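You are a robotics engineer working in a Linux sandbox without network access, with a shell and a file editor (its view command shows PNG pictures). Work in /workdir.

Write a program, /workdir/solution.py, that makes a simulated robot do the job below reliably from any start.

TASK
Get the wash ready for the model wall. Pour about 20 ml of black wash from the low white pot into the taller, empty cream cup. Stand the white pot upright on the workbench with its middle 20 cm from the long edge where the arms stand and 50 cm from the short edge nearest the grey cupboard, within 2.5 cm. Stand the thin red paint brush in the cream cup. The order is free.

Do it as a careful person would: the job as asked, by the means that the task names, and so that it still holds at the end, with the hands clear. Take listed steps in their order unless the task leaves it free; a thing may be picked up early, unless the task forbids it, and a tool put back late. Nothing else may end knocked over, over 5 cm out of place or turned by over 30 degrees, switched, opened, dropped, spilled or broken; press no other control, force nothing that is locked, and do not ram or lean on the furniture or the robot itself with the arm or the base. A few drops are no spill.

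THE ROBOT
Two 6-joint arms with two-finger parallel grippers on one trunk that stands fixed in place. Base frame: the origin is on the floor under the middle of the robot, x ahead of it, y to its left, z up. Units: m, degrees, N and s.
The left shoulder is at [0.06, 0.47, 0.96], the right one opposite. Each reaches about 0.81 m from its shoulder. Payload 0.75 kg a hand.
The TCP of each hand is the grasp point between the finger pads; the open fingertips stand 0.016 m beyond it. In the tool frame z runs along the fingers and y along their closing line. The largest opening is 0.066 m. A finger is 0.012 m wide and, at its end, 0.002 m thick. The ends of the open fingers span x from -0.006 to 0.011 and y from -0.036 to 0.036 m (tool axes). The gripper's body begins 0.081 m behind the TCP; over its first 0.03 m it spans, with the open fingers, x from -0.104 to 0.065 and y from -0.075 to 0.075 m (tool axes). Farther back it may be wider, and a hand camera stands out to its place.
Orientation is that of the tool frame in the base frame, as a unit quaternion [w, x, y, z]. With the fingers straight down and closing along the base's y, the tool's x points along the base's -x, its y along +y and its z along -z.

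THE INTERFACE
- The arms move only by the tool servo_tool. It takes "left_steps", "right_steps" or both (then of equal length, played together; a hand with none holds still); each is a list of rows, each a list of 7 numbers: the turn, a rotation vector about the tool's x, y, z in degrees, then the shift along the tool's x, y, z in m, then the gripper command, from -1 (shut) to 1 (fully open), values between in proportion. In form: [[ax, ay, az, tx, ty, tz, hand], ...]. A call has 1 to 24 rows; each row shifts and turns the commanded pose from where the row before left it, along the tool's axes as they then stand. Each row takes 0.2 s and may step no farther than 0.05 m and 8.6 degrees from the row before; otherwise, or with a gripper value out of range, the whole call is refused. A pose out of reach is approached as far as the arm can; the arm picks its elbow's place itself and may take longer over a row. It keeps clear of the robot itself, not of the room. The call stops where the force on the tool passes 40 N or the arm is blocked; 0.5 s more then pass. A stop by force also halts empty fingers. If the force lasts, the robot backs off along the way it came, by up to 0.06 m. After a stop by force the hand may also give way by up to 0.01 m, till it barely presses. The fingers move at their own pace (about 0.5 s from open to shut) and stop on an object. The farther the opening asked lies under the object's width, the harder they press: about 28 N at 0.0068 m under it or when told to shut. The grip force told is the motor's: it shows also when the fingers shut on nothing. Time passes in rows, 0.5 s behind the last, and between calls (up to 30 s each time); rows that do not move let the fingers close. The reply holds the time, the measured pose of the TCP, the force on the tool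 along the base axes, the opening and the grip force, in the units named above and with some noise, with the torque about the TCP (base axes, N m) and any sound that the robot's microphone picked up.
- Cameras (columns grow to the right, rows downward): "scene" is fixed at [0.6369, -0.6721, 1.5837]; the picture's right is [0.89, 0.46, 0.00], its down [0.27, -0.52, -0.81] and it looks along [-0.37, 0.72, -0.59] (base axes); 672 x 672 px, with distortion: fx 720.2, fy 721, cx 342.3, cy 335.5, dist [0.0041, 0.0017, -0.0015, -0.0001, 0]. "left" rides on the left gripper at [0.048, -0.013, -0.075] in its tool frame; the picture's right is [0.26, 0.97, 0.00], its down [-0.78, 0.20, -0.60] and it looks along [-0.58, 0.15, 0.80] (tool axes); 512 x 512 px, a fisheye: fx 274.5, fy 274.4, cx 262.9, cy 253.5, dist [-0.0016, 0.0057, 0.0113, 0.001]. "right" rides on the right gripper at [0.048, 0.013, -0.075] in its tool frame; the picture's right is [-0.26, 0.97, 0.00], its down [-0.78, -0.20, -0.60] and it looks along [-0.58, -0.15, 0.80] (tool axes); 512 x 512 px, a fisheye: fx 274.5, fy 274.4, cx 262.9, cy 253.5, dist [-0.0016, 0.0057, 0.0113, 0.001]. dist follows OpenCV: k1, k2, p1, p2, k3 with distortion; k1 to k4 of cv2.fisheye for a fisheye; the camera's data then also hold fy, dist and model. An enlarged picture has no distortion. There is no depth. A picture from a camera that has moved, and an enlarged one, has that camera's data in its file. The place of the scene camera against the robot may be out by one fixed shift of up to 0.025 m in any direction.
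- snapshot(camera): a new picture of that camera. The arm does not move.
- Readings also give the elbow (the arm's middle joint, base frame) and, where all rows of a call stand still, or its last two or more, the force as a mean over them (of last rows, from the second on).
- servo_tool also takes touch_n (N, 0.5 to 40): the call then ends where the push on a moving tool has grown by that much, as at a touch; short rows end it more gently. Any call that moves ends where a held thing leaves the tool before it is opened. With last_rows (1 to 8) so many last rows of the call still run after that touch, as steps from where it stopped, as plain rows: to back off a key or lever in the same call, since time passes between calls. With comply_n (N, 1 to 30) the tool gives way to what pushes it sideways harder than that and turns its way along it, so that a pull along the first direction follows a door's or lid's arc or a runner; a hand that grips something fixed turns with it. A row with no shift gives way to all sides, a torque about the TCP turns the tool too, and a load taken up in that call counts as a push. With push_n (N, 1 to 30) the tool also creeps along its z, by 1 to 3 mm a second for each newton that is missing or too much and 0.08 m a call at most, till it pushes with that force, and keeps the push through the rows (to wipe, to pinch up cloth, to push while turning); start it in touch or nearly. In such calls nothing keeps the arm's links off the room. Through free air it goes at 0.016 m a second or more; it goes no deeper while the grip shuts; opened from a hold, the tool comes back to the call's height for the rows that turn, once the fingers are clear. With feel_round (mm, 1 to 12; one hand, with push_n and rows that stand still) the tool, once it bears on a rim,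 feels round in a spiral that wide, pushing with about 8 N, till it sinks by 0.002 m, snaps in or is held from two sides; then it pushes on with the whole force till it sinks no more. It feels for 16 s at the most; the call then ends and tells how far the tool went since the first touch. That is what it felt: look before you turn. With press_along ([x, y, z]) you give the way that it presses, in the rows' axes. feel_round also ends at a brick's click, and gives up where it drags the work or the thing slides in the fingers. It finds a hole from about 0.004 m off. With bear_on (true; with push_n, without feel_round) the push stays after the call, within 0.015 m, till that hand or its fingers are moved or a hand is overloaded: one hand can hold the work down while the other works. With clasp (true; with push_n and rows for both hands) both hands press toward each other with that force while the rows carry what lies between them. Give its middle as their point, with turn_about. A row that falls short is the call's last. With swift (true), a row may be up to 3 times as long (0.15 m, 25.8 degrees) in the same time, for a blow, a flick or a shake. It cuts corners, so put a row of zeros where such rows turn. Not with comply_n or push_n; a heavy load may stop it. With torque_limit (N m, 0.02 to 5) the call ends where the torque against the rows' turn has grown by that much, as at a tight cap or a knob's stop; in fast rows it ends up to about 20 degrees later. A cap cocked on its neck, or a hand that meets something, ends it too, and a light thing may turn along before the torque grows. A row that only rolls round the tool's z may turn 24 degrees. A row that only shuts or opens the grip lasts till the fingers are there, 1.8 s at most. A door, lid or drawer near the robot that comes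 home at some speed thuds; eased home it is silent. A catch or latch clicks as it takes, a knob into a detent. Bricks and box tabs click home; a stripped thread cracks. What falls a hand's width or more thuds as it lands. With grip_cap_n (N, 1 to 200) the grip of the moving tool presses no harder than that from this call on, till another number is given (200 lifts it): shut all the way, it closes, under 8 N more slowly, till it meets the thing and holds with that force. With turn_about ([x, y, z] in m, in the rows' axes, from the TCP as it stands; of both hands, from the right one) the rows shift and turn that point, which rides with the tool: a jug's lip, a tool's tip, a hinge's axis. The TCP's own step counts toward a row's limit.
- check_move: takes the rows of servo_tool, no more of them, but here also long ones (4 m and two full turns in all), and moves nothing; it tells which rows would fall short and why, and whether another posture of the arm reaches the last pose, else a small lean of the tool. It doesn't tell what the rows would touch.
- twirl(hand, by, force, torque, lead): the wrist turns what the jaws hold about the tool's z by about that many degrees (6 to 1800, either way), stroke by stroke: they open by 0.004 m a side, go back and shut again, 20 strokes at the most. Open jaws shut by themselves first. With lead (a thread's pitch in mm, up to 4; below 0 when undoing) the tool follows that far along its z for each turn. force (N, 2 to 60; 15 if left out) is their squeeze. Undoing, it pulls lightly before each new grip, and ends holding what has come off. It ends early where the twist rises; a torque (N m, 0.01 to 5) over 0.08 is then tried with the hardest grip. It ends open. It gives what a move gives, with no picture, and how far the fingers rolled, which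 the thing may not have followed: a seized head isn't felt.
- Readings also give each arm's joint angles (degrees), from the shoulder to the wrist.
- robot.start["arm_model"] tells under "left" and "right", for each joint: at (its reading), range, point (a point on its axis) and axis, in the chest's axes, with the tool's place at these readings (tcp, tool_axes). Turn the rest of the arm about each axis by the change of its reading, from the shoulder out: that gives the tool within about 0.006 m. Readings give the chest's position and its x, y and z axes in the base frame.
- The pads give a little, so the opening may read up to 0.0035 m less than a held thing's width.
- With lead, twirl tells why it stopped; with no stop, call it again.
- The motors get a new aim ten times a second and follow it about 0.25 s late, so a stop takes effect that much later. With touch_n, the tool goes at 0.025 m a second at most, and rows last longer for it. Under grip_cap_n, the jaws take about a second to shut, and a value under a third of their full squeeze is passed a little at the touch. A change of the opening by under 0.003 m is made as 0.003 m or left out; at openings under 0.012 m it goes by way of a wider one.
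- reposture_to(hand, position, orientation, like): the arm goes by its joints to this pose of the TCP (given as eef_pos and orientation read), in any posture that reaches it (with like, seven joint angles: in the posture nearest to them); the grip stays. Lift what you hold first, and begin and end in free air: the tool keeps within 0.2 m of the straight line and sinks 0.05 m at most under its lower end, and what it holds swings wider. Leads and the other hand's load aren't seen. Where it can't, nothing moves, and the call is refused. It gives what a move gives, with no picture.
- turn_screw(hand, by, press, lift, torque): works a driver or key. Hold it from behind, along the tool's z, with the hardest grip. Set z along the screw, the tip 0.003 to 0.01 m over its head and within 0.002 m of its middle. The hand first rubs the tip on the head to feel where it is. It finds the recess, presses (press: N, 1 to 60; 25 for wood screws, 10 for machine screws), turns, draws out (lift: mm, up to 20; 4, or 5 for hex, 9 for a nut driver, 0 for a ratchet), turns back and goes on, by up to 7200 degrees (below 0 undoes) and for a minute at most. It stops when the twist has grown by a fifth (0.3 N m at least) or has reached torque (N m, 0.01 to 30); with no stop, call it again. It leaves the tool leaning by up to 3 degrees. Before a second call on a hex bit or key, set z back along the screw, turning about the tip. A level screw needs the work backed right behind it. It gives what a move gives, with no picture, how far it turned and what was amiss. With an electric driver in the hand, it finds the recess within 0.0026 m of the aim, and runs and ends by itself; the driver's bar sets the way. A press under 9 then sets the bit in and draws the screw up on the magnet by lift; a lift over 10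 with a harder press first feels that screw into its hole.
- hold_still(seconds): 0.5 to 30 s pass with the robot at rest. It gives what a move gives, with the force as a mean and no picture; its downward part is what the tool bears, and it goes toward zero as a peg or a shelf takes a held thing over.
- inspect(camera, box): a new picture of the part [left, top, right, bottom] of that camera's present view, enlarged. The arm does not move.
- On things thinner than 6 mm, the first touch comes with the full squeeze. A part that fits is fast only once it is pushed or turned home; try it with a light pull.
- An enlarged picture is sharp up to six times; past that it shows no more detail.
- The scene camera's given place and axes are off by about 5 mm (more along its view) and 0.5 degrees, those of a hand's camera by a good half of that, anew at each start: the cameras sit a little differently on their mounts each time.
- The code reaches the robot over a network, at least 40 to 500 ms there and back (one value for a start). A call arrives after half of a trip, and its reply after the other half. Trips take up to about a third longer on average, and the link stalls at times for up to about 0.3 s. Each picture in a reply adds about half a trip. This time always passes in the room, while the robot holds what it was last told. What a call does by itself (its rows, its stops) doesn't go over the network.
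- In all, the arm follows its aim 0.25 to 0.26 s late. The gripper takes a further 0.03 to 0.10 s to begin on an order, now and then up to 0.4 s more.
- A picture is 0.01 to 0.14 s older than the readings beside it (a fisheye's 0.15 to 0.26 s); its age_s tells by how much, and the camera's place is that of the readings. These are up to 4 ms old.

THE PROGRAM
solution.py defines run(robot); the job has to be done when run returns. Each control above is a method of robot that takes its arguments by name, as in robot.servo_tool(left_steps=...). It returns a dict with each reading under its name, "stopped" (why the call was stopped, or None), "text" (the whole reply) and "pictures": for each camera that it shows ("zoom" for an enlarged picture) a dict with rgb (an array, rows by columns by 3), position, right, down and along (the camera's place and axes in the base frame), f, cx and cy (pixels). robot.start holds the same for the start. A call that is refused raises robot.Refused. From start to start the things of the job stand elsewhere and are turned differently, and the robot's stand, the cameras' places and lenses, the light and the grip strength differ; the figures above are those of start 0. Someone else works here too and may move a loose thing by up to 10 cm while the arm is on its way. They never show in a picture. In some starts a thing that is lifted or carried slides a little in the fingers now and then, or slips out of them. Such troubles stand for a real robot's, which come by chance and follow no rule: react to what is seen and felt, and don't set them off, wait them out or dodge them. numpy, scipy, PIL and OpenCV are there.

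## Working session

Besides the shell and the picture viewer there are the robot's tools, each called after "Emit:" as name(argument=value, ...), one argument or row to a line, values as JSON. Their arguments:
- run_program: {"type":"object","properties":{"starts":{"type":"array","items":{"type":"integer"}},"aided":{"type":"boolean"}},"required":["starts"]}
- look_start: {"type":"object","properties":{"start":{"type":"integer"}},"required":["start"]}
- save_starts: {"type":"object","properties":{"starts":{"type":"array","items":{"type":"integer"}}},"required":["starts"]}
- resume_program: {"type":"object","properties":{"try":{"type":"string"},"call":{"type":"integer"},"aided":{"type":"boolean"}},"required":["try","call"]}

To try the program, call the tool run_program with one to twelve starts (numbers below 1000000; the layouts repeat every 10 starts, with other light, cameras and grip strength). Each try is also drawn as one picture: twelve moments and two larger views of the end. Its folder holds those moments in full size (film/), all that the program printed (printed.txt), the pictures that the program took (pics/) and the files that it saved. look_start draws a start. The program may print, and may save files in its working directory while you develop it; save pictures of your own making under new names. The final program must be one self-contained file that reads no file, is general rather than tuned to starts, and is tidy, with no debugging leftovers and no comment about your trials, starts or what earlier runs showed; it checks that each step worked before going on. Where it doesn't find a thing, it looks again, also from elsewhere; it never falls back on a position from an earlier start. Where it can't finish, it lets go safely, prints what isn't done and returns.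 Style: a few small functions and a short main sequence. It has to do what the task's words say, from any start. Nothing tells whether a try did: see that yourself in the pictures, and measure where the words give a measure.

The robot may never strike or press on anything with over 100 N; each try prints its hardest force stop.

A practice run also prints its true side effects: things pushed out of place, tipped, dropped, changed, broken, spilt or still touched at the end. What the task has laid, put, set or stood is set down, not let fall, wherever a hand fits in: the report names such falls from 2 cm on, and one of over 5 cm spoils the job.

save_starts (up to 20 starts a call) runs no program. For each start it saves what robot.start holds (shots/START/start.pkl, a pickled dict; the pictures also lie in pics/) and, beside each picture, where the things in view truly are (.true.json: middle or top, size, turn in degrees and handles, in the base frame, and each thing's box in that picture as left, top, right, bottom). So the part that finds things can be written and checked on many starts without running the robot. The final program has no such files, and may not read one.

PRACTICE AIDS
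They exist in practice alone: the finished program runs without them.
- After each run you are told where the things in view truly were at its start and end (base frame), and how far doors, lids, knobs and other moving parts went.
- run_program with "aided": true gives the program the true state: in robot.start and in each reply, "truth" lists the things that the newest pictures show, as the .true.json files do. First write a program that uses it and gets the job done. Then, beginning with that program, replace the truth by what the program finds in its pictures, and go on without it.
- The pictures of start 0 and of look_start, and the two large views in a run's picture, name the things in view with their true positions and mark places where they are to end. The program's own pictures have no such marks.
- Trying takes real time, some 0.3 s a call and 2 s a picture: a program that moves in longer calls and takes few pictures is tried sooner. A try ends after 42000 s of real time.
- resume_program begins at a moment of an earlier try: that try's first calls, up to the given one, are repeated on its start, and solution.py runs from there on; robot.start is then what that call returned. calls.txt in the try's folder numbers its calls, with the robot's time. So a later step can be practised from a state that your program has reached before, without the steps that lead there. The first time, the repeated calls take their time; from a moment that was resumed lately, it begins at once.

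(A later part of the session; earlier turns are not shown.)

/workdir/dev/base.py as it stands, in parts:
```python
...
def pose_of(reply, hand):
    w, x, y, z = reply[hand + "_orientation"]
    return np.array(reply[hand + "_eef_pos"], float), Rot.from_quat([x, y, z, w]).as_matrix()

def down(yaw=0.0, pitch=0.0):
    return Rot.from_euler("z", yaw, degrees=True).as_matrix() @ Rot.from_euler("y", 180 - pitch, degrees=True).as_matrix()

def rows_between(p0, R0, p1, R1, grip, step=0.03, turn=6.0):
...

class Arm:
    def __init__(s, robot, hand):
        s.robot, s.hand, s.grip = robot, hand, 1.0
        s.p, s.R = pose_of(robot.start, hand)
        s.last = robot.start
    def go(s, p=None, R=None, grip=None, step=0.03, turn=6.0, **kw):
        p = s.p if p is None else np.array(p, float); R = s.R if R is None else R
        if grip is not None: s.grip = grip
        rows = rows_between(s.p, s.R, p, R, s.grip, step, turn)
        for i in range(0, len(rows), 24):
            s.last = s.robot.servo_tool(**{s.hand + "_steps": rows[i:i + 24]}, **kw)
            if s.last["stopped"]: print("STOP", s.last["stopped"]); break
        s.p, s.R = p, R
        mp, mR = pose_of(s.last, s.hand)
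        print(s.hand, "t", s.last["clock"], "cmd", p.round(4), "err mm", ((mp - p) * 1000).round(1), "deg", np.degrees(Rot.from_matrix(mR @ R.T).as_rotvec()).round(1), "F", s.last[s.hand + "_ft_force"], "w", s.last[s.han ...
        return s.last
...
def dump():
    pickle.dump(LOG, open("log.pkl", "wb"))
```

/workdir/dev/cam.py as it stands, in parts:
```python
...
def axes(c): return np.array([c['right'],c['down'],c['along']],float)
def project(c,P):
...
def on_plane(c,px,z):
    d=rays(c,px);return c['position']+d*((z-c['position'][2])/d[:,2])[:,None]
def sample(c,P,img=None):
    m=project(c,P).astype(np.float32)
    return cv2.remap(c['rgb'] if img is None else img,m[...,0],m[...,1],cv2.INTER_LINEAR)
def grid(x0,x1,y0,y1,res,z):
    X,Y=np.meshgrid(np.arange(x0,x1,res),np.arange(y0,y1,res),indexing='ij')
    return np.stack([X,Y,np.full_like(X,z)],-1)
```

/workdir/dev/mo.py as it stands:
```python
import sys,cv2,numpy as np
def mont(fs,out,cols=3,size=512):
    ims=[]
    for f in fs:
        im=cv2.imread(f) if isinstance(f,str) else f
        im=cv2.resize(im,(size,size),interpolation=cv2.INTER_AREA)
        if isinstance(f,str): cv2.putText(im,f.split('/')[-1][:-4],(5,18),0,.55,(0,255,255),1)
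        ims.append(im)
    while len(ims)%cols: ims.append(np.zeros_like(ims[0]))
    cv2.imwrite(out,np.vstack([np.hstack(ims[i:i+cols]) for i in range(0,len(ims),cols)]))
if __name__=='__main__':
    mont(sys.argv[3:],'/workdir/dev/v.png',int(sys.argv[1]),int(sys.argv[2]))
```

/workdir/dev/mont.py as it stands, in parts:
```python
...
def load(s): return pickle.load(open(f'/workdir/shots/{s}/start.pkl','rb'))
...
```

```bash
cd /workdir && cat > dev/ba.py <<'E'
import sys,pickle,time; sys.path.insert(0,'/workdir/dev')
from cam import *
from scipy.spatial.transform import Rotation as Rot
from scipy.optimize import least_squares
np.set_printoptions(suppress=True,linewidth=200)
Z=0.861
def feats(c,scene=False):
    res=0.001
    x,y=(0.5,0.15) if scene else c['position'][:2]
    G=grid(max(0.28,x-0.35),x+0.35,y-(0.6 if scene else 0.35),y+(0.6 if scene else 0.35),res,Z)
    g=cv2.cvtColor(sample(c,G),cv2.COLOR_RGB2GRAY).astype(np.float32)
    px=project(c,G);n=c['rgb'].shape[0]
    ok=(px>3).all(-1)&(px<n-4).all(-1)
    l=np.log(g+8);l=l-cv2.GaussianBlur(l,(0,0),12)
    g=np.clip(128+l*220,0,255).astype(np.uint8)
    k,d=cv2.SIFT_create(4000).detectAndCompute(g,ok.astype(np.uint8))
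    P=np.array([[G[0,0,0]+q.pt[1]*res,G[0,0,1]+q.pt[0]*res,Z] for q in k])
    return P,d
def moved(c,x):
    R=Rot.from_rotvec(x[3:]).as_matrix()
    return dict(c,position=c['position']+x[:3],right=R@c['right'],down=R@c['down'],along=R@c['along'])
def solve(run):
    log=pickle.load(open(f'/workdir/runs/{run}/log.pkl','rb'))
    V=[(t,r,r['pictures'][t]) for t,r in log if t in('scene','left','right')]
    F=[feats(c,t=='scene') for t,r,c in V]
    M=[]
    for i in range(len(V)):
        row=[]
        for j in range(i):
            m=[a for a,b in cv2.BFMatcher().knnMatch(F[i][1],F[j][1],k=2) if a.distance<0.8*b.distance]
            A=F[i][0][[a.queryIdx for a in m]];B=F[j][0][[a.trainIdx for a in m]]
            ok=np.linalg.norm(A-B,axis=1)<0.08;A,B=A[ok],B[ok]
            n=0
            if len(A)>10:
                H,inl=cv2.findHomography(A[:,:2],B[:,:2],cv2.RANSAC,0.002)
                inl=inl.ravel()>0;n=inl.sum()
                if n>=12:
                    A,B=A[inl],B[inl];s=np.random.permutation(n)[:60]
                    M.append((i,j,A[s]-V[i][2]['position'],B[s]-V[j][2]['position']))
            row.append(int(n))
        print(i,V[i][0],row[:1],row[-1:])
    I=np.concatenate([[m[0]]*len(m[2]) for m in M]);Jx=np.concatenate([[m[1]]*len(m[2]) for m in M])
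    A=np.concatenate([m[2] for m in M]);B=np.concatenate([m[3] for m in M])
    pos=np.array([v[2]['position'] for v in V])
    sig=np.tile([.005,.005,.005,.06,.06,.06],(len(V),1));sig[0]=[.015,.015,.015,.006,.006,.006]
    def f(x):
        x=x.reshape(-1,6);R=Rot.from_rotvec(x[:,3:]).as_matrix();p=pos+x[:,:3]
        def hit(I,A):
            d=np.einsum('nij,nj->ni',R[I],A);return (p[I]+d*((Z-p[I][:,2])/d[:,2])[:,None])[:,:2]
        return np.r_[(hit(I,A)-hit(Jx,B)).ravel()/0.003,(x/sig).ravel()]
    s=least_squares(f,np.zeros(6*len(V)),x_scale=sig.ravel())
    x=s.x.reshape(-1,6)
    print('rms mm',np.sqrt(np.mean(s.fun[:2*len(A)]**2))*3)
    for (t,r,c),e in zip(V,x):
        if t=='scene': print(t,(e[:3]*1000).round(1),np.degrees(e[3:]).round(2));continue
        w,a,b,cc=r[t+'_orientation'];Rt=Rot.from_quat([a,b,cc,w]).as_matrix();p=np.array(r[t+'_eef_pos'])
        et=c['position']+e[:3]+Rot.from_rotvec(e[3:]).apply(p-c['position'])-p
        print(t,np.array(r[t+'_joint angles'])[[0,1,3,4,5,6]].round(0),'cam',(e[:3]*1000).round(1),'tcp',(et*1000).round(1),'rot',np.degrees(e[3:]).round(1),'tool',np.degrees(Rt.T@e[3:]).round(1))
    pickle.dump((V,x),open(f'/workdir/runs/{run}/ba.pkl','wb'))
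if __name__=='__main__':
    solve(sys.argv[1])
E
time python3 dev/ba.py 003_start4 | tr '\n' '|' | sed 's/|\([a-z]\)/\n\1/g'; python3 dev/ba.py 003_start1 | tail -27
```

```text
0 scene [] []|1 left [46] [46]|2 left [47] [163]|3 left [70] [289]|4 left [84] [45]|5 left [122] [159]|6 left [97] [238]|7 left [52] [105]|8 left [44] [149]|9 left [53] [205]|10 left [47] [220]|11 left [46] [142]|12 left [28] [90]|13 left [8] [78]|14 left [0] [36]|15 left [0] [31]|16 left [0] [13]|17 left [49] [51]|18 right [154] [25]|19 right [171] [357]|20 right [54] [276]|21 right [128] [204]|22 right [103] [425]|23 right [39] [221]|24 right [179] [171]|25 right [104] [343]
rms mm 0.8232407600674368
scene [-22.3   4.2  -6.3] [ 0.44  0.3  -0.34]|1 left [75] [75]
2 left [102] [235]
3 left [104] [420]
4 left [103] [199]
5 left [133] [196]
6 left [92] [247]
7 left [89] [98]
8 left [91] [196]
9 left [78] [265]
10 left [96] [282]
11 left [66] [231]
12 left [86] [118]
13 left [0] [68]
14 left [0] [76]
15 left [0] [68]
16 left [0] [41]
17 left [78] [37]
18 right [189] [15]
19 right [212] [321]
20 right [64] [274]
21 right [164] [178]
22 right [144] [408]
23 right [55] [223]
24 right [196] [225]
25 right [139] [301]
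rms mm 0.6621435656778056
scene [-11.6  -7.5   6.8] [ 0.33  0.25 -0.3 ]Traceback (most recent call last):
  File "/workdir/dev/ba.py", line 61, in <module>
    solve(sys.argv[1])
    ~~~~~^^^^^^^^^^^^^
  File "/workdir/dev/ba.py", line 56, in solve
    w,a,b,cc=r[t+'_orientation'];Rt=Rot.from_quat([a,b,cc,w]).as_matrix();p=np.array(r[t+'_eef_pos'])
             ~^^^^^^^^^^^^^^^^^^
KeyError: 'left_orientation'

real	0m34.020s
user	1m0.003s
sys	0m0.741s
Traceback (most recent call last):
  File "/workdir/dev/ba.py", line 61, in <module>
    solve(sys.argv[1])
    ~~~~~^^^^^^^^^^^^^
  File "/workdir/dev/ba.py", line 56, in solve
    w,a,b,cc=r[t+'_orientation'];Rt=Rot.from_quat([a,b,cc,w]).as_matrix();p=np.array(r[t+'_eef_pos'])
             ~^^^^^^^^^^^^^^^^^^
KeyError: 'left_orientation'
```

```bash
cd /workdir && python3 - <<'E'
s=open('dev/ba.py').read()
s=s.replace("        print(i,V[i][0],row[:1],row[-1:])\n","")
s=s.replace("""w,a,b,cc=r[t+'_orientation'];Rt=Rot.from_quat([a,b,cc,w]).as_matrix();p=np.array(r[t+'_eef_pos'])""",
"""r=log[0][1];w,a,b,cc=r[t+'_orientation'];R0=Rot.from_quat([a,b,cc,w]).as_matrix();p0=np.array(r[t+'_eef_pos']);c0=r['pictures'][t];Q=axes(c).T@axes(c0);Rt=Q@R0;p=c['position']+Q@(p0-c0['position'])""")
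s=s.replace("np.array(r[t+'_joint angles'])[[0,1,3,4,5,6]].round(0)","p.round(2),Rt[:,0].round(1)")
open('dev/ba.py','w').write(s)
E
export OMP_NUM_THREADS=1 OPENBLAS_NUM_THREADS=1; python3 dev/ba.py 003_start4 > /tmp/a & python3 dev/ba.py 003_start1 >/tmp/b; wait; cat /tmp/a /tmp/b; python3 dev/ba.py 003_start19 | sed -n '1,3p;6p;8p;11,13p;17p;21,25p'
python3 - <<'E'
import pickle,numpy as np,sys
sys.path.insert(0,'dev')
from cam import *
from base import pose_of
for s in (0,1,2,3,4):
    d=pickle.load(open(f'shots/{s}/start.pkl','rb'));p,R=pose_of(d,'left');c=d['pictures']['left']
    print(s,(R.T@(c['position']-p)).round(4),(R.T@c['along']).round(3),(R.T@c['right']).round(3),c['f'],c['cx'],c['cy'],c['dist'])
E
```

```text
rms mm 0.8257200556194264
scene [-22.3   4.2  -6.3] [ 0.44  0.3  -0.34]
left [0.35 0.25 1.12] [-1. -0. -0.] cam [ 1.  -3.3 -3.6] tcp [ 3.6 -0.8 -1.3] rot [ 2.9 -1.7 -1.4] tool [-2.9 -1.7  1.4]
left [0.45 0.25 1.08] [-1. -0.  0.] cam [-0.7 -3.1 -3. ] tcp [ 1.5 -0.5 -1. ] rot [ 3.  -1.4 -1.5] tool [-3.  -1.4  1.4]
left [0.45 0.15 1.03] [-1. -0.  0.] cam [-1.4 -0.2 -3. ] tcp [ 1.2  2.  -0.7] rot [ 2.7 -1.7 -1.5] tool [-2.7 -1.7  1.5]
left [0.55 0.2  1.03] [-1.   0.  -0.2] cam [-3.9 -1.  -2.1] tcp [-2.1  1.   0.2] rot [ 3.  -1.3 -1.2] tool [-2.8 -1.3  1.7]
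left [0.62 0.2  1.01] [-0.8  0.3 -0.5] cam [-5.2  0.2 -2.1] tcp [-4.4 -0.  -0.5] rot [ 3.1 -1.7 -1.9] tool [-2.2 -0.5  3.3]
left [0.55 0.2  1.01] [-0.7  0.3 -0.7] cam [-6.7 -0.  -4.6] tcp [-6.4 -2.2 -1.8] rot [ 3.2 -2.5 -2.2] tool [-1.3 -1.3  4.2]
left [0.45 0.2  1.04] [-0.7  0.2 -0.7] cam [-3.3  0.1 -1.1] tcp [-3.2 -2.2  1.2] rot [ 3.4 -2.2 -2.3] tool [-1.2 -0.9  4.4]
left [0.45 0.2  1.03] [-1.  0. -0.] cam [-1.2 -1.2 -2.9] tcp [ 1.4  1.  -0.7] rot [ 2.9 -1.7 -1.7] tool [-2.9 -1.6  1.7]
left [0.45 0.2  1.03] [ 0.  1. -0.] cam [-1.9 -6.2  1.5] tcp [-0.6 -2.8 -0.4] rot [ 2.9 -1.9 -1.4] tool [-1.9  2.9  1.4]
left [0.45 0.2  1.03] [-1.  0. -0.] cam [-1.5 -0.5 -1.5] tcp [1.1 1.5 0.6] rot [ 2.8 -1.6 -1.9] tool [-2.8 -1.6  1.9]
left [0.45 0.2  1.03] [-0. -1. -0.] cam [-5.9 -2.6 -2.7] tcp [-2.6  1.6 -0.4] rot [ 3.  -1.4 -1.7] tool [ 1.4 -3.   1.7]
left [0.4  0.35 1.14] [-1.  0.  0.] cam [ 0.4 -6.  -1.6] tcp [ 2.  -2.8  0.2] rot [ 3.2 -1.  -1.2] tool [-3.2 -1.   1.1]
left [0.33 0.48 1.14] [-1.  0.  0.] cam [ 2.5 -3.4  1.7] tcp [ 2.6 -0.8  2.4] rot [ 2.8  0.2 -1.3] tool [-2.8  0.2  1.2]
left [0.3  0.6  1.15] [-1. -0.  0.] cam [-1.1 -2.9  2.5] tcp [-1.7 -1.1  2.5] rot [ 2.1  0.6 -1. ] tool [-2.1  0.6  1. ]
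left [0.3  0.72 1.15] [-1. -0. -0.] cam [-0.4 -0.3  1.2] tcp [-1.6 -0.3  0.5] rot [ 0.9  1.1 -1.3] tool [-0.9  1.1  1.3]
left [0.33 0.48 1.15] [-1. -0.  0.] cam [ 2.8 -2.9  1.4] tcp [ 3.  -0.4  2. ] rot [ 2.7  0.1 -1.3] tool [-2.7  0.1  1.2]
left [0.35 0.25 1.12] [-1. -0.  0.] cam [ 1.3 -2.8 -3.7] tcp [ 3.9 -0.3 -1.4] rot [ 2.9 -1.7 -1.4] tool [-2.9 -1.7  1.4]
right [ 0.45 -0.2   1.08] [-1. -0. -0.] cam [ 4.   7.7 -6.4] tcp [ 2.3  9.4 -7.7] rot [0.9 1.3 0.5] tool [-0.9  1.3 -0.5]
right [ 0.42 -0.15  1.03] [-0. -1.  0.] cam [-2.8  5.9 -6.8] tcp [-4.4  6.5 -6.7] rot [0.4 1.  0.4] tool [-1.  -0.4 -0.4]
right [ 0.36 -0.15  0.96] [ 0. -1.  0.] cam [-0.7  7.3 -4.1] tcp [-2.5  7.3 -4.3] rot [0.  1.2 0.1] tool [-1.2 -0.  -0.2]
right [ 0.4  -0.15  1.03] [-1. -0. -0.] cam [ 6.1  6.8 -4.8] tcp [ 3.9  8.  -6.3] rot [0.7 1.7 0.3] tool [-0.7  1.7 -0.3]
right [ 0.4  -0.15  1.03] [-0.  1. -0.] cam [ 6.2 -0.9 -6.1] tcp [ 5.1  0.6 -6.9] rot [1.2 1.1 0.4] tool [ 1.1  1.2 -0.4]
right [ 0.36 -0.15  0.96] [ 0.  1. -0.] cam [ 7.9 -1.2 -5. ] tcp [ 6.1  0.2 -5.6] rot [ 1.1  1.4 -0.1] tool [1.4 1.1 0. ]
right [ 0.4  -0.1   1.08] [-0.9  0.  -0.3] cam [ 5.9  4.5 -5. ] tcp [ 4.2  5.4 -7.4] rot [0.5 1.9 0.4] tool [-0.6  1.9 -0.2]
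right [ 0.4  -0.    1.08] [-0.7 -0.6 -0.5] cam [ 1.3  5.7 -3.2] tcp [ 0.1  5.9 -5. ] rot [0.  1.5 0.1] tool [-0.9  1.2  0.4]
rms mm 0.660744031016819
scene [-11.4  -7.5   6.6] [ 0.32  0.26 -0.31]
left [0.35 0.25 1.12] [-1. -0. -0.] cam [-1.2  2.3 -3.5] tcp [-0.8  0.3 -3.6] rot [-1.9 -0.4  0.6] tool [ 1.9 -0.4 -0.6]
left [0.45 0.25 1.08] [-1.  0.  0.] cam [-2.1  2.6 -4.7] tcp [-1.5  0.8 -4.7] rot [-1.9 -0.6  0.7] tool [ 1.9 -0.6 -0.7]
left [0.45 0.15 1.03] [-1. -0.  0.] cam [-2.3  2.  -3.6] tcp [-2.2  0.4 -3.9] rot [-1.8 -0.3  0.8] tool [ 1.8 -0.3 -0.8]
left [0.55 0.2  1.03] [-1.  -0.  -0.2] cam [-2.6  3.1 -4.1] tcp [-2.1  1.4 -4. ] rot [-2.1 -0.6  0.6] tool [ 2.  -0.6 -1. ]
left [0.62 0.2  1.01] [-0.8  0.3 -0.5] cam [ 0.1  2.  -3.3] tcp [ 0.6  1.1 -2. ] rot [-2.4 -0.6  0.7] tool [ 1.5 -1.4 -1.6]
left [0.55 0.2  1.02] [-0.7  0.2 -0.7] cam [ 0.7  1.1 -1.5] tcp [ 1.   1.2 -0.2] rot [-2.6 -0.4  0.7] tool [ 1.2 -1.2 -2.1]
left [0.45 0.2  1.04] [-0.7  0.2 -0.7] cam [ 1.3  1.4 -2. ] tcp [ 1.4  1.  -1.2] rot [-2.6 -0.1  0.4] tool [ 1.5 -0.9 -2. ]
left [0.45 0.2  1.03] [-1.  0.  0.] cam [-1.9  2.2 -3.8] tcp [-1.5  0.5 -3.9] rot [-1.9 -0.5  0.9] tool [ 1.9 -0.5 -0.9]
left [0.45 0.2  1.03] [-0.  1. -0.] cam [ 2.9 -4.7 -7.3] tcp [ 4.1 -7.4 -5.2] rot [-2.3 -0.2  0.9] tool [-0.2 -2.3 -0.9]
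left [0.45 0.2  1.03] [-1.  0.  0.] cam [-1.9  2.5 -3.8] tcp [-1.6  0.7 -3.9] rot [-1.9 -0.4  0.9] tool [ 1.9 -0.4 -0.9]
left [0.45 0.2  1.03] [-0. -1.  0.] cam [-9.4 -4.4 -2.8] tcp [-9.8 -6.3 -3.9] rot [-1.2 -0.3  1. ] tool [ 0.3  1.2 -1. ]
left [0.4  0.35 1.14] [-1. -0.  0.] cam [-0.6  1.2 -4.9] tcp [ 0.5 -0.4 -4.5] rot [-1.6 -1.   0.6] tool [ 1.6 -1.  -0.6]
left [0.33 0.48 1.15] [-1. -0.  0.] cam [ 1.  -1.2 -3.7] tcp [ 2.8 -1.7 -2.7] rot [-0.9 -1.5  0.7] tool [ 0.9 -1.5 -0.7]
left [0.3  0.6  1.15] [-1. -0.  0.] cam [ 2.2  0.1 -2. ] tcp [ 4.3  0.6 -0.5] rot [-0.1 -1.8  0.8] tool [ 0.1 -1.8 -0.7]
left [0.3  0.72 1.15] [-1. -0. -0.] cam [1.3 1.2 0.6] tcp [3.3 2.6 2.3] rot [ 0.6 -1.7  0.7] tool [-0.6 -1.7 -0.7]
left [0.33 0.48 1.15] [-1. -0.  0.] cam [ 1.2 -1.1 -3.8] tcp [ 3.  -1.7 -2.8] rot [-0.9 -1.5  0.7] tool [ 0.9 -1.5 -0.7]
left [0.35 0.25 1.12] [-1. -0.  0.] cam [-1.2  2.5 -3.9] tcp [-0.9  0.4 -4. ] rot [-2.  -0.4  0.6] tool [ 2.  -0.4 -0.6]
right [ 0.45 -0.2   1.08] [-1.  0.  0.] cam [ 2.1 -1.1 -7.5] tcp [ 3.3 -2.3 -6.5] rot [-1.8 -0.6  1.4] tool [ 1.8 -0.6 -1.4]
right [ 0.42 -0.15  1.03] [-0. -1.  0.] cam [ 0.6  2.6 -4.8] tcp [ 0.   0.8 -6. ] rot [-1.6 -0.6  1.7] tool [ 0.7  1.6 -1.7]
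right [ 0.36 -0.15  0.95] [ 0. -1.  0.] cam [ 1.4  2.1 -4.3] tcp [ 0.5  0.4 -5.4] rot [-1.5 -0.7  2.4] tool [ 0.8  1.6 -2.3]
right [ 0.4  -0.15  1.03] [-1. -0. -0.] cam [ 3.4 -2.4 -7. ] tcp [ 4.9 -3.1 -5.9] rot [-1.8 -0.8  1.9] tool [ 1.8 -0.8 -1.9]
right [ 0.4  -0.15  1.03] [-0.  1. -0.] cam [-1.1 -4.5 -7.2] tcp [ 1.1 -7.3 -5.6] rot [-1.9 -0.5  1.8] tool [-0.5 -1.9 -1.8]
right [ 0.36 -0.15  0.95] [-0.  1. -0.] cam [-1.5 -4.4 -6.5] tcp [ 1.3 -7.3 -4.9] rot [-1.9 -0.5  2.4] tool [-0.6 -1.9 -2.3]
right [ 0.4  -0.1   1.08] [-0.9  0.  -0.3] cam [ 4.6 -3.2 -4.7] tcp [ 6.  -3.3 -2.9] rot [-2.  -1.1  1.4] tool [ 1.4 -1.1 -2. ]
right [ 0.4  -0.    1.08] [-0.7 -0.6 -0.5] cam [ 4.4 -1.1 -4. ] tcp [ 4.8 -1.  -3.3] rot [-1.9 -1.6  1.2] tool [ 1.6 -0.1 -2.3]
rms mm 0.7984522940233483
scene [-5.   5.6  4.6] [-0.08 -0.34  0.24]
left [0.35 0.25 1.12] [-1. -0. -0.] cam [ 3.4 -1.4 -2.3] tcp [-0.9  3.8 -3.7] rot [0.9 2.2 5.1] tool [-0.9  2.1 -5.1]
left [0.55 0.2  1.03] [-1.  -0.  -0.2] cam [ 1.6  1.1 -3. ] tcp [-2.3  5.5 -5.3] rot [-0.3  2.2  4.8] tool [-0.5  2.1 -4.8]
left [0.55 0.2  1.01] [-0.7  0.2 -0.7] cam [ 4.6 -0.3 -1.3] tcp [ 4.2  7.4 -6.3] rot [-2.2  3.6  5.8] tool [-1.6  2.6 -6.5]
left [0.45 0.2  1.03] [-0.  1. -0.] cam [-0.9 -1.8 -4.2] tcp [ 0.8 -0.3 -4.7] rot [-0.1  2.3  5.7] tool [ 2.3 -0.1 -5.7]
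left [0.45 0.2  1.03] [-1.  0. -0.] cam [ 3.9 -0.3 -2.4] tcp [-0.3  4.5 -3.9] rot [0.6 2.1 5. ] tool [-0.6  2.  -5. ]
left [0.45 0.2  1.03] [-0. -1.  0.] cam [-0.   3.1 -5.3] tcp [-6.4  3.  -3.7] rot [1.  2.2 4.2] tool [-2.2 -1.  -4.2]
left [0.3  0.72 1.14] [-1. -0. -0.] cam [ 0.9 -6.  -2.7] tcp [ 0.5 -6.8 -3.1] rot [-3.5 -0.4  4.5] tool [ 3.4 -0.5 -4.6]
right [ 0.42 -0.15  1.04] [-0. -1. -0.] cam [-3.4  7.1 -2.4] tcp [-0.3  9.  -0.4] rot [ 1.2 -3.4  1.3] tool [ 3.4 -1.2 -1.4]
right [ 0.36 -0.15  0.96] [ 0. -1.  0.] cam [-2.6  8.2 -2. ] tcp [-0.3 10.4 -0.3] rot [ 1.2 -3.3  2.4] tool [ 3.3 -1.2 -2.4]
right [ 0.4  -0.15  1.03] [-1. -0. -0.] cam [-4.9  1.3 -4.9] tcp [ 0.   5.6 -2.1] rot [ 1.6 -3.5  2.6] tool [-1.6 -3.4 -2.6]
right [ 0.4  -0.15  1.03] [-0.  1.  0.] cam [-8.1  4.  -0.1] tcp [-1.7  5.4 -1.8] rot [ 1.3 -3.5  2.1] tool [-3.5  1.3 -2.1]
right [ 0.36 -0.15  0.96] [ 0.  1. -0.] cam [-6.5  5.3  2.2] tcp [-0.1  6.6  0.4] rot [ 1.3 -3.3  2.4] tool [-3.4  1.3 -2.4]
0 [ 0.0475 -0.0144 -0.0745] [-0.576  0.151  0.803] [0.255 0.967 0.001] 274.5 262.9 253.5 [-0.0016  0.0057  0.0113  0.001 ]
1 [ 0.0477 -0.0149 -0.0744] [-0.577  0.153  0.803] [ 0.256  0.967 -0.001] 274.5 262.9 253.5 [-0.0016  0.0057  0.0113  0.001 ]
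2 [ 0.0478 -0.0148 -0.0746] [-0.578  0.153  0.802] [ 0.255  0.967 -0.001] 274.5 262.9 253.5 [-0.0016  0.0057  0.0113  0.001 ]
3 [ 0.0474 -0.0148 -0.0745] [-0.577  0.154  0.802] [ 0.255  0.967 -0.002] 274.5 262.9 253.5 [-0.0016  0.0057  0.0113  0.001 ]
4 [ 0.0479 -0.0149 -0.0743] [-0.575  0.153  0.804] [ 0.255  0.967 -0.001] 274.5 262.9 253.5 [-0.0016  0.0057  0.0113  0.001 ]
```

```bash
cd /workdir && cat > dev/shape.py <<'E'
import sys,pickle; sys.path.insert(0,'/workdir/dev')
from cam import *
from scipy.optimize import least_squares
from scipy.ndimage import map_coordinates,gaussian_filter
log=pickle.load(open('runs/002_start0/log.pkl','rb'))
Zs=[r['pictures']['zoom'] for t,r in log if t=='zoom']
def ring(xy,z,r,a): return np.c_[xy[0]+r*np.cos(a),xy[1]+r*np.sin(a),np.full(len(a),z)]
out=[]
for c,H,Rr,px in((Zs[0],.045,.031,(353,220)),(Zs[1],.06,.033,(350,178))):
    g=gaussian_filter(c['rgb'].astype(float).mean(2),1)
    p=on_plane(c,[px],.86+H)[0]
    az=np.arctan2(*(p-c['position'])[1::-1])
    x=np.array([p[0],p[1],.86,Rr-.002,Rr-.0015,.02])
    def curves(x):
        far=az+np.radians(np.linspace(-85,85,60));near=az+np.pi+np.radians(np.linspace(-70,70,40))
        cs=[(ring(x,x[2]+H,Rr,far),-1),(ring(x,x[2],x[3],near),-1),(ring(x,x[2]+H,Rr,near),-1),(ring(x,x[2]+H,x[4],near),1)]
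        if H<.05: cs.append((ring(x,x[2]+x[5],x[4]-(Rr-x[3])*(1-x[5]/H),az+np.radians(np.linspace(-40,40,30))),1))
        return cs
    for w in(25,12,6,4,3):
        E=[]
        for k,(P,s) in enumerate(curves(x)):
            u=project(c,P);t=np.gradient(u,axis=0);n=np.c_[-t[:,1],t[:,0]];n/=np.linalg.norm(n,axis=1)[:,None]
            n*=np.sign(((u-project(c,[x[0],x[1],P[0,2]]))*n).sum(1))[:,None]
            o=np.arange(-w*(3 if k==4 else 1),w*(3 if k==4 else 1),.25);S=u[:,None]+n[:,None]*o[None,:,None]
            v=np.gradient(map_coordinates(g,[S[...,1],S[...,0]],order=3),axis=1)*s
            E.append((u+n*o[v.argmax(1)][:,None],n))
        r=least_squares(lambda x:np.concatenate([((project(c,P)-e)*n).sum(1) for (P,s),(e,n) in zip(curves(x),E)]),x,x_scale=.001,loss='soft_l1');x=r.x
    print((x*1000).round(2),np.median(abs(r.fun)))
    im=c['rgb'][...,::-1].copy()
    for P,s in curves(x):
        for u in project(c,P): cv2.circle(im,tuple(np.round(u).astype(int)),1,(0,0,255),-1)
    out.append(im)
cv2.imwrite('dev/v.png',np.hstack(out))
E
python3 dev/shape.py
```

```text
[541.72 194.34 876.55  25.14  29.48  19.76] 0.7185313966426222
[400.22 196.53 875.08  26.23  31.52  20.  ] 0.742888487143767
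```

View /workdir/dev/v.png

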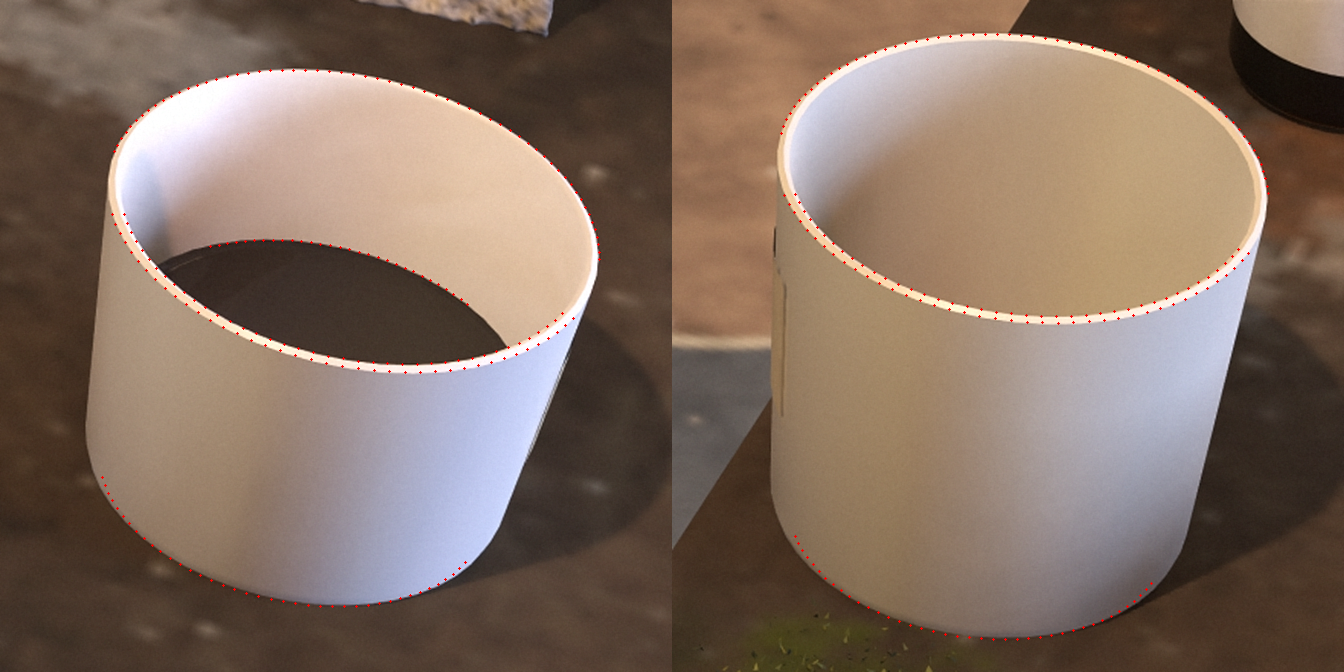

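```bash
cd /workdir && python3 - <<'E'
s=open('dev/base.py').read()
i=s.index('class Arm:')
s=s[:i]+'''
OUT = open("notes.txt", "w")
def note(*a): print(*a, file=OUT, flush=True)
class Arm:
    def __init__(s, robot, hand):
        s.robot, s.hand, s.grip = robot, hand, 1.0
        s.p, s.R = pose_of(robot.start, hand)
        s.last = robot.start
        s.E = np.eye(3); s.dp = np.zeros(3); s.dR = np.eye(3)
    def send(s, p, R, step=0.03, turn=6.0, **kw):
        rows = rows_between(s.p, s.R, p, R, s.grip, step, turn)
        s.p, s.R = p, R
        for i in range(0, len(rows), 24):
            s.last = s.robot.servo_tool(**{s.hand + "_steps": rows[i:i + 24]}, **kw)
            if s.last["stopped"]: note("STOP", s.last["stopped"], s.last['text'][:300]); break
    def pose(s):
        mp, mR = pose_of(s.last, s.hand); return mp, s.E @ mR
    def go(s, p, R, grip=None, fine=0, **kw):
        p = np.array(p, float)
        if grip is not None: s.grip = grip
        if not fine: s.dp = np.zeros(3); s.dR = np.eye(3)
        for k in range(fine + 1):
            s.send(p + s.dp, s.dR @ s.E.T @ R, **kw)
            mp, mR = s.pose()
            e, er = p - mp, Rot.from_matrix(R @ mR.T).as_rotvec()
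            note(s.hand, k, "t", s.last["clock"], "aim", p.round(4), "err", (-e * 1000).round(1), np.degrees(-er).round(1), "F", s.last[s.hand + "_ft_force"], "w", s.last[s.hand + "_width"], s.last[s.hand + "_grasp_force"], "q", s.last[s.hand + "_joint angles"])
            if k == fine or (np.linalg.norm(e) < 0.002 and np.linalg.norm(er) < 0.01): break
            s.dp = s.dp + 0.8 * e; s.dR = Rot.from_rotvec(0.8 * er).as_matrix() @ s.dR
        return s.last
    def jaws(s, g, **kw):
        s.grip = g
        s.last = s.robot.servo_tool(**{s.hand + "_steps": [[0,0,0,0,0,0,g]]*3}, **kw)
        note('jaws', s.last[s.hand + "_width"], s.last[s.hand + "_grasp_force"], s.last['stopped'])
LOG = []
def keep(tag, r):
    LOG.append((tag, r)); return r
def dump():
    pickle.dump(LOG, open("log.pkl", "wb"))
def truth(r):
    T = r['truth']
    return {t['name']: t for t in (T if isinstance(T, list) else T['things'])}
'''
open('dev/base.py','w').write(s)
E
cat dev/base.py dev/cam.py > solution.py; cat >> solution.py <<'E'
def run(robot):
    keep('start', robot.start)
    T = truth(robot.start)
    L, Rr = Arm(robot, 'left'), Arm(robot, 'right')
    L.E = Rot.from_rotvec([3.1,-1.8,-1.9],degrees=True).as_matrix()
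    sc = robot.start['pictures']['scene']
    def zoom(P, half=0.09):
        u = project(sc, np.array(P)+[.022,-.004,.006]); h = half*sc['f']/np.linalg.norm(P-sc['position'])
        r = keep('zoom', robot.inspect(camera='scene', box=[int(v) for v in np.clip(np.r_[u-h,u+h],0,671)]))
        t = truth(r); note({k: t.get(k) for k in ('wash pot','mixing cup')})
    pot = np.array(T['wash pot']['centre']); pot[2] = 0.905
    cup = np.array(T['mixing cup']['centre']); cup[2] = 0.92
    zoom(pot, .05)
    yaw = np.degrees(np.arctan2(pot[1]-.47, pot[0]-.06))
    R = down(yaw, 35)
    side = -1
    g = pot + side*0.030*R[:,1] + [0,0,-0.002] - 0.004*down(yaw,90)[:,2]
    L.go(g+[-0.05,0,.12], R, grip=0.1)
    L.go(g-0.05*R[:,2], R, fine=3)
    keep('left', robot.snapshot(camera='left'))
    L.go(g, R, fine=3, step=.01)
    keep('left', robot.snapshot(camera='left')); zoom(pot)
    L.jaws(-1, grip_cap_n=6); L.jaws(-1, grip_cap_n=200)
    keep('left', robot.snapshot(camera='left')); zoom(pot)
    L.go(g+[0,0,.06], R, fine=2, step=.01)
    keep('left', robot.snapshot(camera='left')); zoom(pot+[0,0,.05])
    lip = R.T @ (pot + 0.031*down(yaw,90)[:,2] - g)
    yaw2 = -115
    d = down(yaw2,90)[:,2]
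    def at(t, h):
        R = down(yaw2, 35-t); return cup - 0.014*d + [0,0,h] - R@lip, R
    L.go(g+[0,0,.12], R, fine=0, step=.01)
    L.go(*at(0,.10), step=.012, turn=4)
    L.go(*at(25,.05), fine=2, step=.01, turn=3)
    for t in (32,36,40,44,48,52,56,56):
        L.go(*at(t,.033), fine=2, step=.01, turn=1)
        note('tilt', t, L.last['text'].split('chest axes')[1][50:])
        keep('left', robot.snapshot(camera='left')); zoom(cup+[0,0,.02])
        keep('read', robot.hold_still(seconds=2))
    L.go(*at(25,.05), fine=0, step=.01, turn=3)
    L.go(*at(0,.10), step=.012, turn=4)
    L.go(g+[0,0,.12], R, step=.012, turn=4)
    L.go(g+[0,0,.02], R, fine=2, step=.012)
    L.go(g, R, fine=2, step=.004)
    L.jaws(0.1)
    L.go(g-0.05*R[:,2], R, fine=1, step=.01)
    L.go([.35,.45,1.15], down())
    zoom(pot,.05); zoom(cup,.05)
    L.go(cup+[.048,0,.06], down(), grip=1)
    keep('left', robot.snapshot(camera='left'))
    keep('lz', robot.inspect(camera='left', box=[150,10,350,210]))
    dump()
E
```

```text
(no output)
```

Emit:
run_program(
  starts=[4],
  aided=true,
)

```text
start 4: the program ran to its end; ended at 126 s after 78 calls; force stops 1, the hardest at 77 N; side effects: wash pot tipped; spilled 43 ml or g; something was spilt; picture: runs/004_start4/film.png
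truly, at the start (base frame, m): wash pot middle [0.655, 0.2, 0.883], turned -74.0 degrees; mixing cup middle [0.391, 0.174, 0.89], turned -106.0 degrees; workbench top [0.7, -0.14, 0.86], turned 90.0 degrees; red paint brush middle [0.309, -0.182, 0.867], turned 91.0 degrees; lid middle [0.35, 0.3, 0.953], turned 65.0 degrees; lid middle [0.358, 0.358, 0.953], turned 77.0 degrees; lid middle [0.35, 0.416, 0.953], turned 89.0 degrees; black paint bottle middle [0.35, 0.3, 0.909], turned 65.0 degrees; white paint bottle middle [0.358, 0.358, 0.909], turned 77.0 degrees; lid middle [0.358, 0.474, 0.953], turned 101.0 degrees; grey paint bottle middle [0.35, 0.416, 0.909], turned 89.0 degrees; dryer speed switch middle [0.437, -0.426, 0.91], slid to 0.0 (shut 0.0, open 0.02); small model wall middle [0.47, 0.33, 0.889], turned -84.0 degrees; umber paint bottle middle [0.358, 0.474, 0.909], turned 101.0 degrees; dryer heat switch middle [0.431, -0.374, 0.902], slid to 0.01 (shut 0.0, open 0.02); lid middle [0.35, 0.532, 0.953], turned 113.0 degrees
truly, at the end (base frame, m): wash pot middle [0.731, 0.13, 0.89], turned 138.0 degrees; mixing cup middle [0.391, 0.174, 0.89], turned -106.0 degrees; workbench top [0.7, -0.14, 0.86], turned 90.0 degrees; red paint brush middle [0.309, -0.182, 0.867], turned 91.0 degrees; lid middle [0.35, 0.3, 0.953], turned 65.0 degrees; black paint bottle middle [0.35, 0.3, 0.909], turned 65.0 degrees; small model wall middle [0.47, 0.33, 0.889], turned -84.0 degrees; foam offcut middle [0.33, 0.082, 0.861], turned 140.0 degrees; long palette middle [0.393, 0.034, 0.864], turned 90.0 degrees; lid middle [0.358, 0.358, 0.953], turned 77.0 degrees; rinse tin middle [0.528, 0.015, 0.901], turned 90.0 degrees; white paint bottle middle [0.358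, 0.358, 0.909], turned 77.0 degrees; square palette middle [0.448, -0.038, 0.864], turned 90.0 degrees; lid middle [0.35, 0.416, 0.953], turned 89.0 degrees; sanding block middle [0.61, 0.33, 0.875], turned 172.0 degrees; grey paint bottle middle [0.35, 0.416, 0.909], turned 89.0 degrees
truly, parts that move: dryer speed switch slides from 0 (shut) to 20 (open) mm: 0 at the start, 0 to 0 on the way, 0 at the end; dryer heat switch slides from 0 (shut) to 20 (open) mm: 10 at the start, 10 to 10 on the way, 10 at the end
```

```bash
cd /workdir/runs/004_start4; cut -c1-230 notes.txt | head -24; grep -n STOP notes.txt | cut -c1-300; cd pics; python3 /workdir/dev/mo.py 3 400 $(ls *.png | grep -v ^000 | sed -n 2,7p)
```

```text
{'wash pot': {'name': 'wash pot', 'centre': [0.655, 0.2, 0.883], 'size': [0.064, 0.062, 0.045], 'yaw': -74.0, 'tilt': 0, 'foot_top_z': [0.86, 0.905]}, 'mixing cup': {'name': 'mixing cup', 'centre': [0.391, 0.174, 0.89], 'size': [0
left 0 t 3.6 aim [0.589  0.1743 1.023 ] err [-5.6 -0.9  0.3] [ 0.6  0.9 -0.1] F [-14.3, 7.6, -2.0] w 0.0359 0.0 q [30.0, 27.4, 0.0, 64.4, -1.6, 54.5, 9.0]
left 0 t 5.1 aim [0.6128 0.1862 0.944 ] err [-0.7 -2.4  4.5] [-0.2  0.  -0.1] F [2.0, -1.8, 6.0] w 0.0359 0.0 q [27.3, 33.4, 0.0, 69.1, 0.6, 42.7, 5.6]
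left 1 t 6.3 aim [0.6128 0.1862 0.944 ] err [-1.1 -0.4 -0.4] [-0.2  0.2 -0.1] F [2.7, -3.3, 6.0] w 0.0359 0.1 q [27.1, 33.5, 0.0, 69.9, 0.8, 42.0, 5.2]
left 0 t 8.8 aim [0.639  0.1743 0.903 ] err [-0.7 -0.3 21.1] [-0.8 -1.8 -0.4] F [-16.1, 7.2, 14.0] w 0.0359 0.1 q [27.0, 39.8, 0.0, 63.3, 0.6, 40.1, 4.8]
left 1 t 10.1 aim [0.639  0.1743 0.903 ] err [ 5.  -2.9 20.7] [-1.  -2.3 -0.6] F [-18.5, 7.8, 18.3] w 0.0359 0.0 q [27.0, 41.0, 0.0, 61.4, 0.6, 40.3, 4.7]
left 2 t 11.6 aim [0.639  0.1743 0.903 ] err [ 5.7 -3.2 20.6] [-0.6 -2.1 -0.5] F [-9.1, 1.4, 27.5] w 0.0355 0.1 q [27.0, 41.4, 0.0, 60.7, 0.2, 41.0, 5.0]
left 3 t 12.8 aim [0.639  0.1743 0.903 ] err [ 6.  -3.4 20.5] [-0.8 -2.2 -0.3] F [-12.2, 3.6, 30.9] w 0.0359 0.1 q [27.0, 41.4, 0.0, 60.7, 0.3, 40.9, 5.1]
{'wash pot': {'name': 'wash pot', 'centre': [0.682, 0.188, 0.883], 'size': [0.064, 0.062, 0.045], 'yaw': -73.0, 'tilt': 1, 'foot_top_z': [0.86, 0.906]}, 'mixing cup': {'name': 'mixing cup', 'centre': [0.391, 0.174, 0.89], 'size': 
jaws 0.0 0.0 stopped in row 3 (left hand): the force on the tool passed its limit at 77 N (the readings are from after the stop); the commanded pose is now the measured one
jaws 0.0 0.0 None
{'wash pot': {'name': 'wash pot', 'centre': [0.731, 0.13, 0.89], 'size': [0.064, 0.062, 0.045], 'yaw': 138.0, 'tilt': 85, 'foot_top_z': [0.847, 0.933]}, 'mixing cup': {'name': 'mixing cup', 'centre': [0.391, 0.174, 0.89], 'size': 
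left 0 t 22.9 aim [0.639  0.1743 0.963 ] err [ -8.1  -2.1 -46. ] [1.2 4.2 0.6] F [-0.4, -1.4, -9.2] w 0.0 0.0 q [27.3, 42.6, 0.0, 57.2, 1.0, 49.8, 6.1]
left 1 t 24.6 aim [0.639  0.1743 0.963 ] err [-3.1 -1.2 -8.4] [-0.   1.1  0.2] F [-0.2, -0.2, -8.9] w 0.0 0.0 q [27.0, 40.0, 0.0, 56.0, 1.1, 50.2, 5.5]
left 2 t 25.6 aim [0.639  0.1743 0.963 ] err [-1.  -0.6 -3. ] [-0.   0.3 -0. ] F [1.8, -1.5, -8.6] w 0.0 0.0 q [27.0, 39.8, 0.0, 55.4, 0.7, 50.3, 5.4]
{'wash pot': {'name': 'wash pot', 'centre': [0.731, 0.13, 0.89], 'size': [0.064, 0.062, 0.045], 'yaw': 138.0, 'tilt': 85, 'foot_top_z': [0.847, 0.933]}, 'mixing cup': {'name': 'mixing cup', 'centre': [0.391, 0.174, 0.89], 'size': 
left 0 t 29.4 aim [0.639  0.1743 1.023 ] err [-3.2 -2.8 18.9] [-1.4 -1.4 -0.6] F [-7.6, 5.2, -8.8] w 0.0 0.2 q [27.1, 38.2, 0.0, 43.4, 1.2, 61.7, 5.0]
left 0 t 34.9 aim [0.3845 0.2311 1.018 ] err [ 0.9 -2.3 13.4] [-2.1 -2.2 -0.3] F [13.6, -3.4, -1.5] w 0.0 0.1 q [18.2, 7.1, 0.0, 95.4, 40.0, 81.7, -103.5]
left 0 t 37.5 aim [0.3835 0.2289 0.983 ] err [-3.8 -0.9 14.3] [-2.1 -2.1 -1.1] F [5.8, -1.2, -1.0] w 0.0 0.0 q [30.1, 6.1, 0.0, 95.7, 14.8, 74.7, -87.7]
left 1 t 38.9 aim [0.3835 0.2289 0.983 ] err [-0.4 -0.3 10.3] [-0.9 -2.  -0.1] F [-12.7, 7.2, -5.1] w 0.0 0.0 q [30.3, 7.1, 0.0, 95.1, 13.7, 74.9, -86.3]
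left 2 t 39.9 aim [0.3835 0.2289 0.983 ] err [ 0.9 -1.4  1.6] [ 0.  -0.6 -0.2] F [-13.3, 7.9, -5.0] w 0.0 0.1 q [30.3, 8.7, 0.0, 94.5, 13.7, 75.4, -86.3]
left 0 t 42.2 aim [0.3827 0.2272 0.9699] err [ 1.8 -1.1  3.8] [-0.1 -0.1  0.4] F [-9.9, 7.7, -1.8] w 0.0 0.0 q [33.7, 10.1, 0.0, 94.0, 6.7, 75.1, -80.7]
left 1 t 43.3 aim [0.3827 0.2272 0.9699] err [ 3.1 -2.2  3.1] [-0.1 -0.7  0.1] F [1.9, -0.1, 7.1] w 0.0 0.1 q [33.9, 10.1, 0.0, 94.1, 6.4, 74.5, -80.8]
left 2 t 44.4 aim [0.3827 0.2272 0.9699] err [ 0.5 -0.3 -0.9] [ 0.2 -0.2 -0.1] F [4.6, -2.1, 4.7] w 0.0 0.1 q [33.9, 10.1, 0.0, 94.9, 6.4, 74.3, -81.0]
```

View /workdir/dev/v.png

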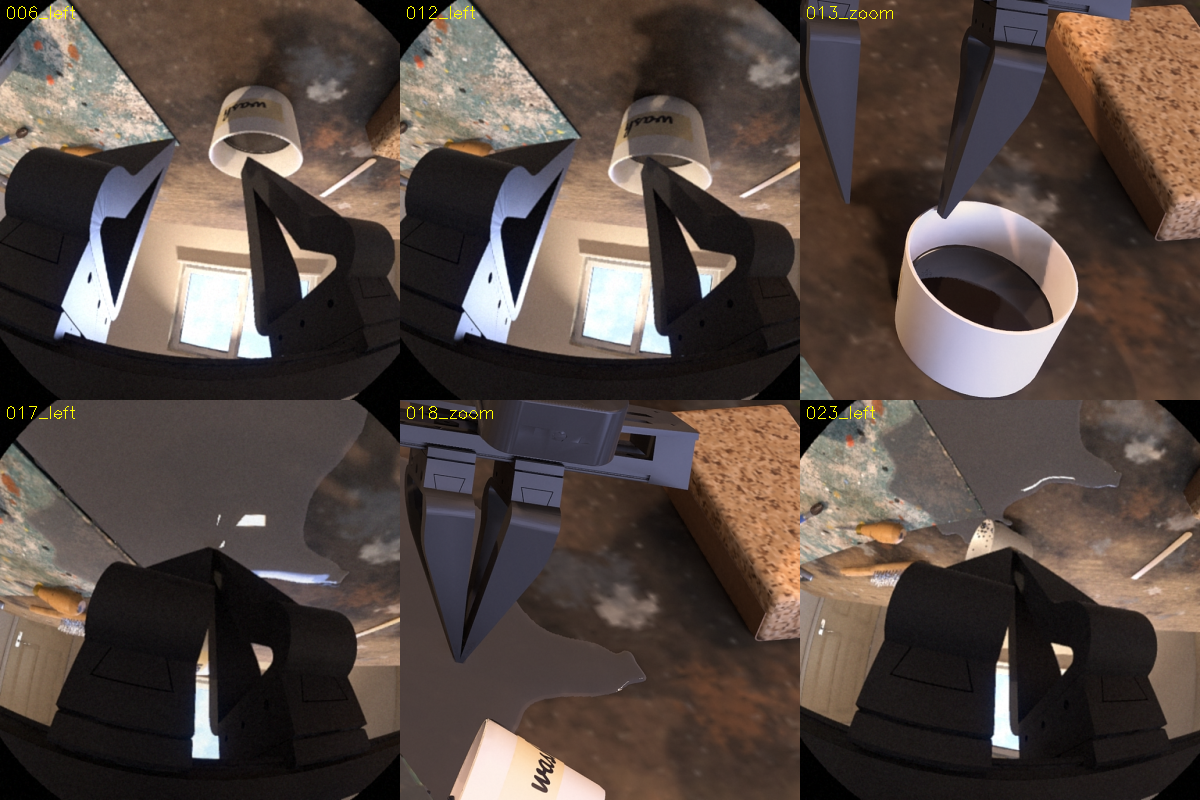

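```bash
cd /workdir && python3 - <<'E'
s=open('solution.py').read()
s=s.replace("L.go(g-0.05*R[:,2], R, fine=3)","L.go(g+[0,0,.04], R, fine=3)").replace("L.go(g-0.05*R[:,2], R, fine=1, step=.01)","L.go(g+[0,0,.06], R, fine=1, step=.01)").replace("- 0.004*down","- 0.002*down").replace("[0,0,-0.002]","[0,0,-0.004]")
s=s.replace("note({k: t.get(k) for k in ('wash pot','mixing cup')})","note([{a:b for a,b in t.get(k,{}).items() if a not in('size','box')} for k in ('wash pot','mixing cup')])")
open('solution.py','w').write(s)
E
```

```text
(no output)
```

Emit:
run_program(
  starts=[4],
  aided=true,
)

```text
start 4: the program ran to its end; ended at 120 s after 75 calls; force stops 0; side effects: spilled 5 ml or g; something was spilt; picture: runs/005_start4/film.png
truly, at the start (base frame, m): wash pot middle [0.655, 0.2, 0.883], turned -74.0 degrees; mixing cup middle [0.391, 0.174, 0.89], turned -106.0 degrees; workbench top [0.7, -0.14, 0.86], turned 90.0 degrees; red paint brush middle [0.309, -0.182, 0.867], turned 91.0 degrees; lid middle [0.35, 0.3, 0.953], turned 65.0 degrees; lid middle [0.358, 0.358, 0.953], turned 77.0 degrees; lid middle [0.35, 0.416, 0.953], turned 89.0 degrees; black paint bottle middle [0.35, 0.3, 0.909], turned 65.0 degrees; white paint bottle middle [0.358, 0.358, 0.909], turned 77.0 degrees; lid middle [0.358, 0.474, 0.953], turned 101.0 degrees; grey paint bottle middle [0.35, 0.416, 0.909], turned 89.0 degrees; dryer speed switch middle [0.437, -0.426, 0.91], slid to 0.0 (shut 0.0, open 0.02); small model wall middle [0.47, 0.33, 0.889], turned -84.0 degrees; umber paint bottle middle [0.358, 0.474, 0.909], turned 101.0 degrees; dryer heat switch middle [0.431, -0.374, 0.902], slid to 0.01 (shut 0.0, open 0.02); lid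 middle [0.35, 0.532, 0.953], turned 113.0 degrees
truly, at the end (base frame, m): wash pot middle [0.649, 0.194, 0.883], turned -76.0 degrees; mixing cup middle [0.391, 0.174, 0.89], turned -106.0 degrees; workbench top [0.7, -0.14, 0.86], turned 90.0 degrees; red paint brush middle [0.309, -0.182, 0.867], turned 91.0 degrees; lid middle [0.35, 0.3, 0.953], turned 65.0 degrees; black paint bottle middle [0.35, 0.3, 0.909], turned 65.0 degrees; small model wall middle [0.47, 0.33, 0.889], turned -84.0 degrees; foam offcut middle [0.33, 0.082, 0.861], turned 140.0 degrees; long palette middle [0.393, 0.034, 0.864], turned 90.0 degrees; lid middle [0.358, 0.358, 0.953], turned 77.0 degrees; rinse tin middle [0.528, 0.015, 0.901], turned 90.0 degrees; white paint bottle middle [0.358, 0.358, 0.909], turned 77.0 degrees; square palette middle [0.448, -0.038, 0.864], turned 90.0 degrees; sanding block middle [0.61, 0.33, 0.875], turned 172.0 degrees; lid middle [0.35, 0.416, 0.953], turned 89.0 degrees; grey paint bottle middle [0.35, 0.416, 0.909], turned 89.0 degrees
truly, parts that move: dryer speed switch slides from 0 (shut) to 20 (open) mm: 0 at the start, 0 to 0 on the way, 0 at the end; dryer heat switch slides from 0 (shut) to 20 (open) mm: 10 at the start, 10 to 10 on the way, 10 at the end
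```

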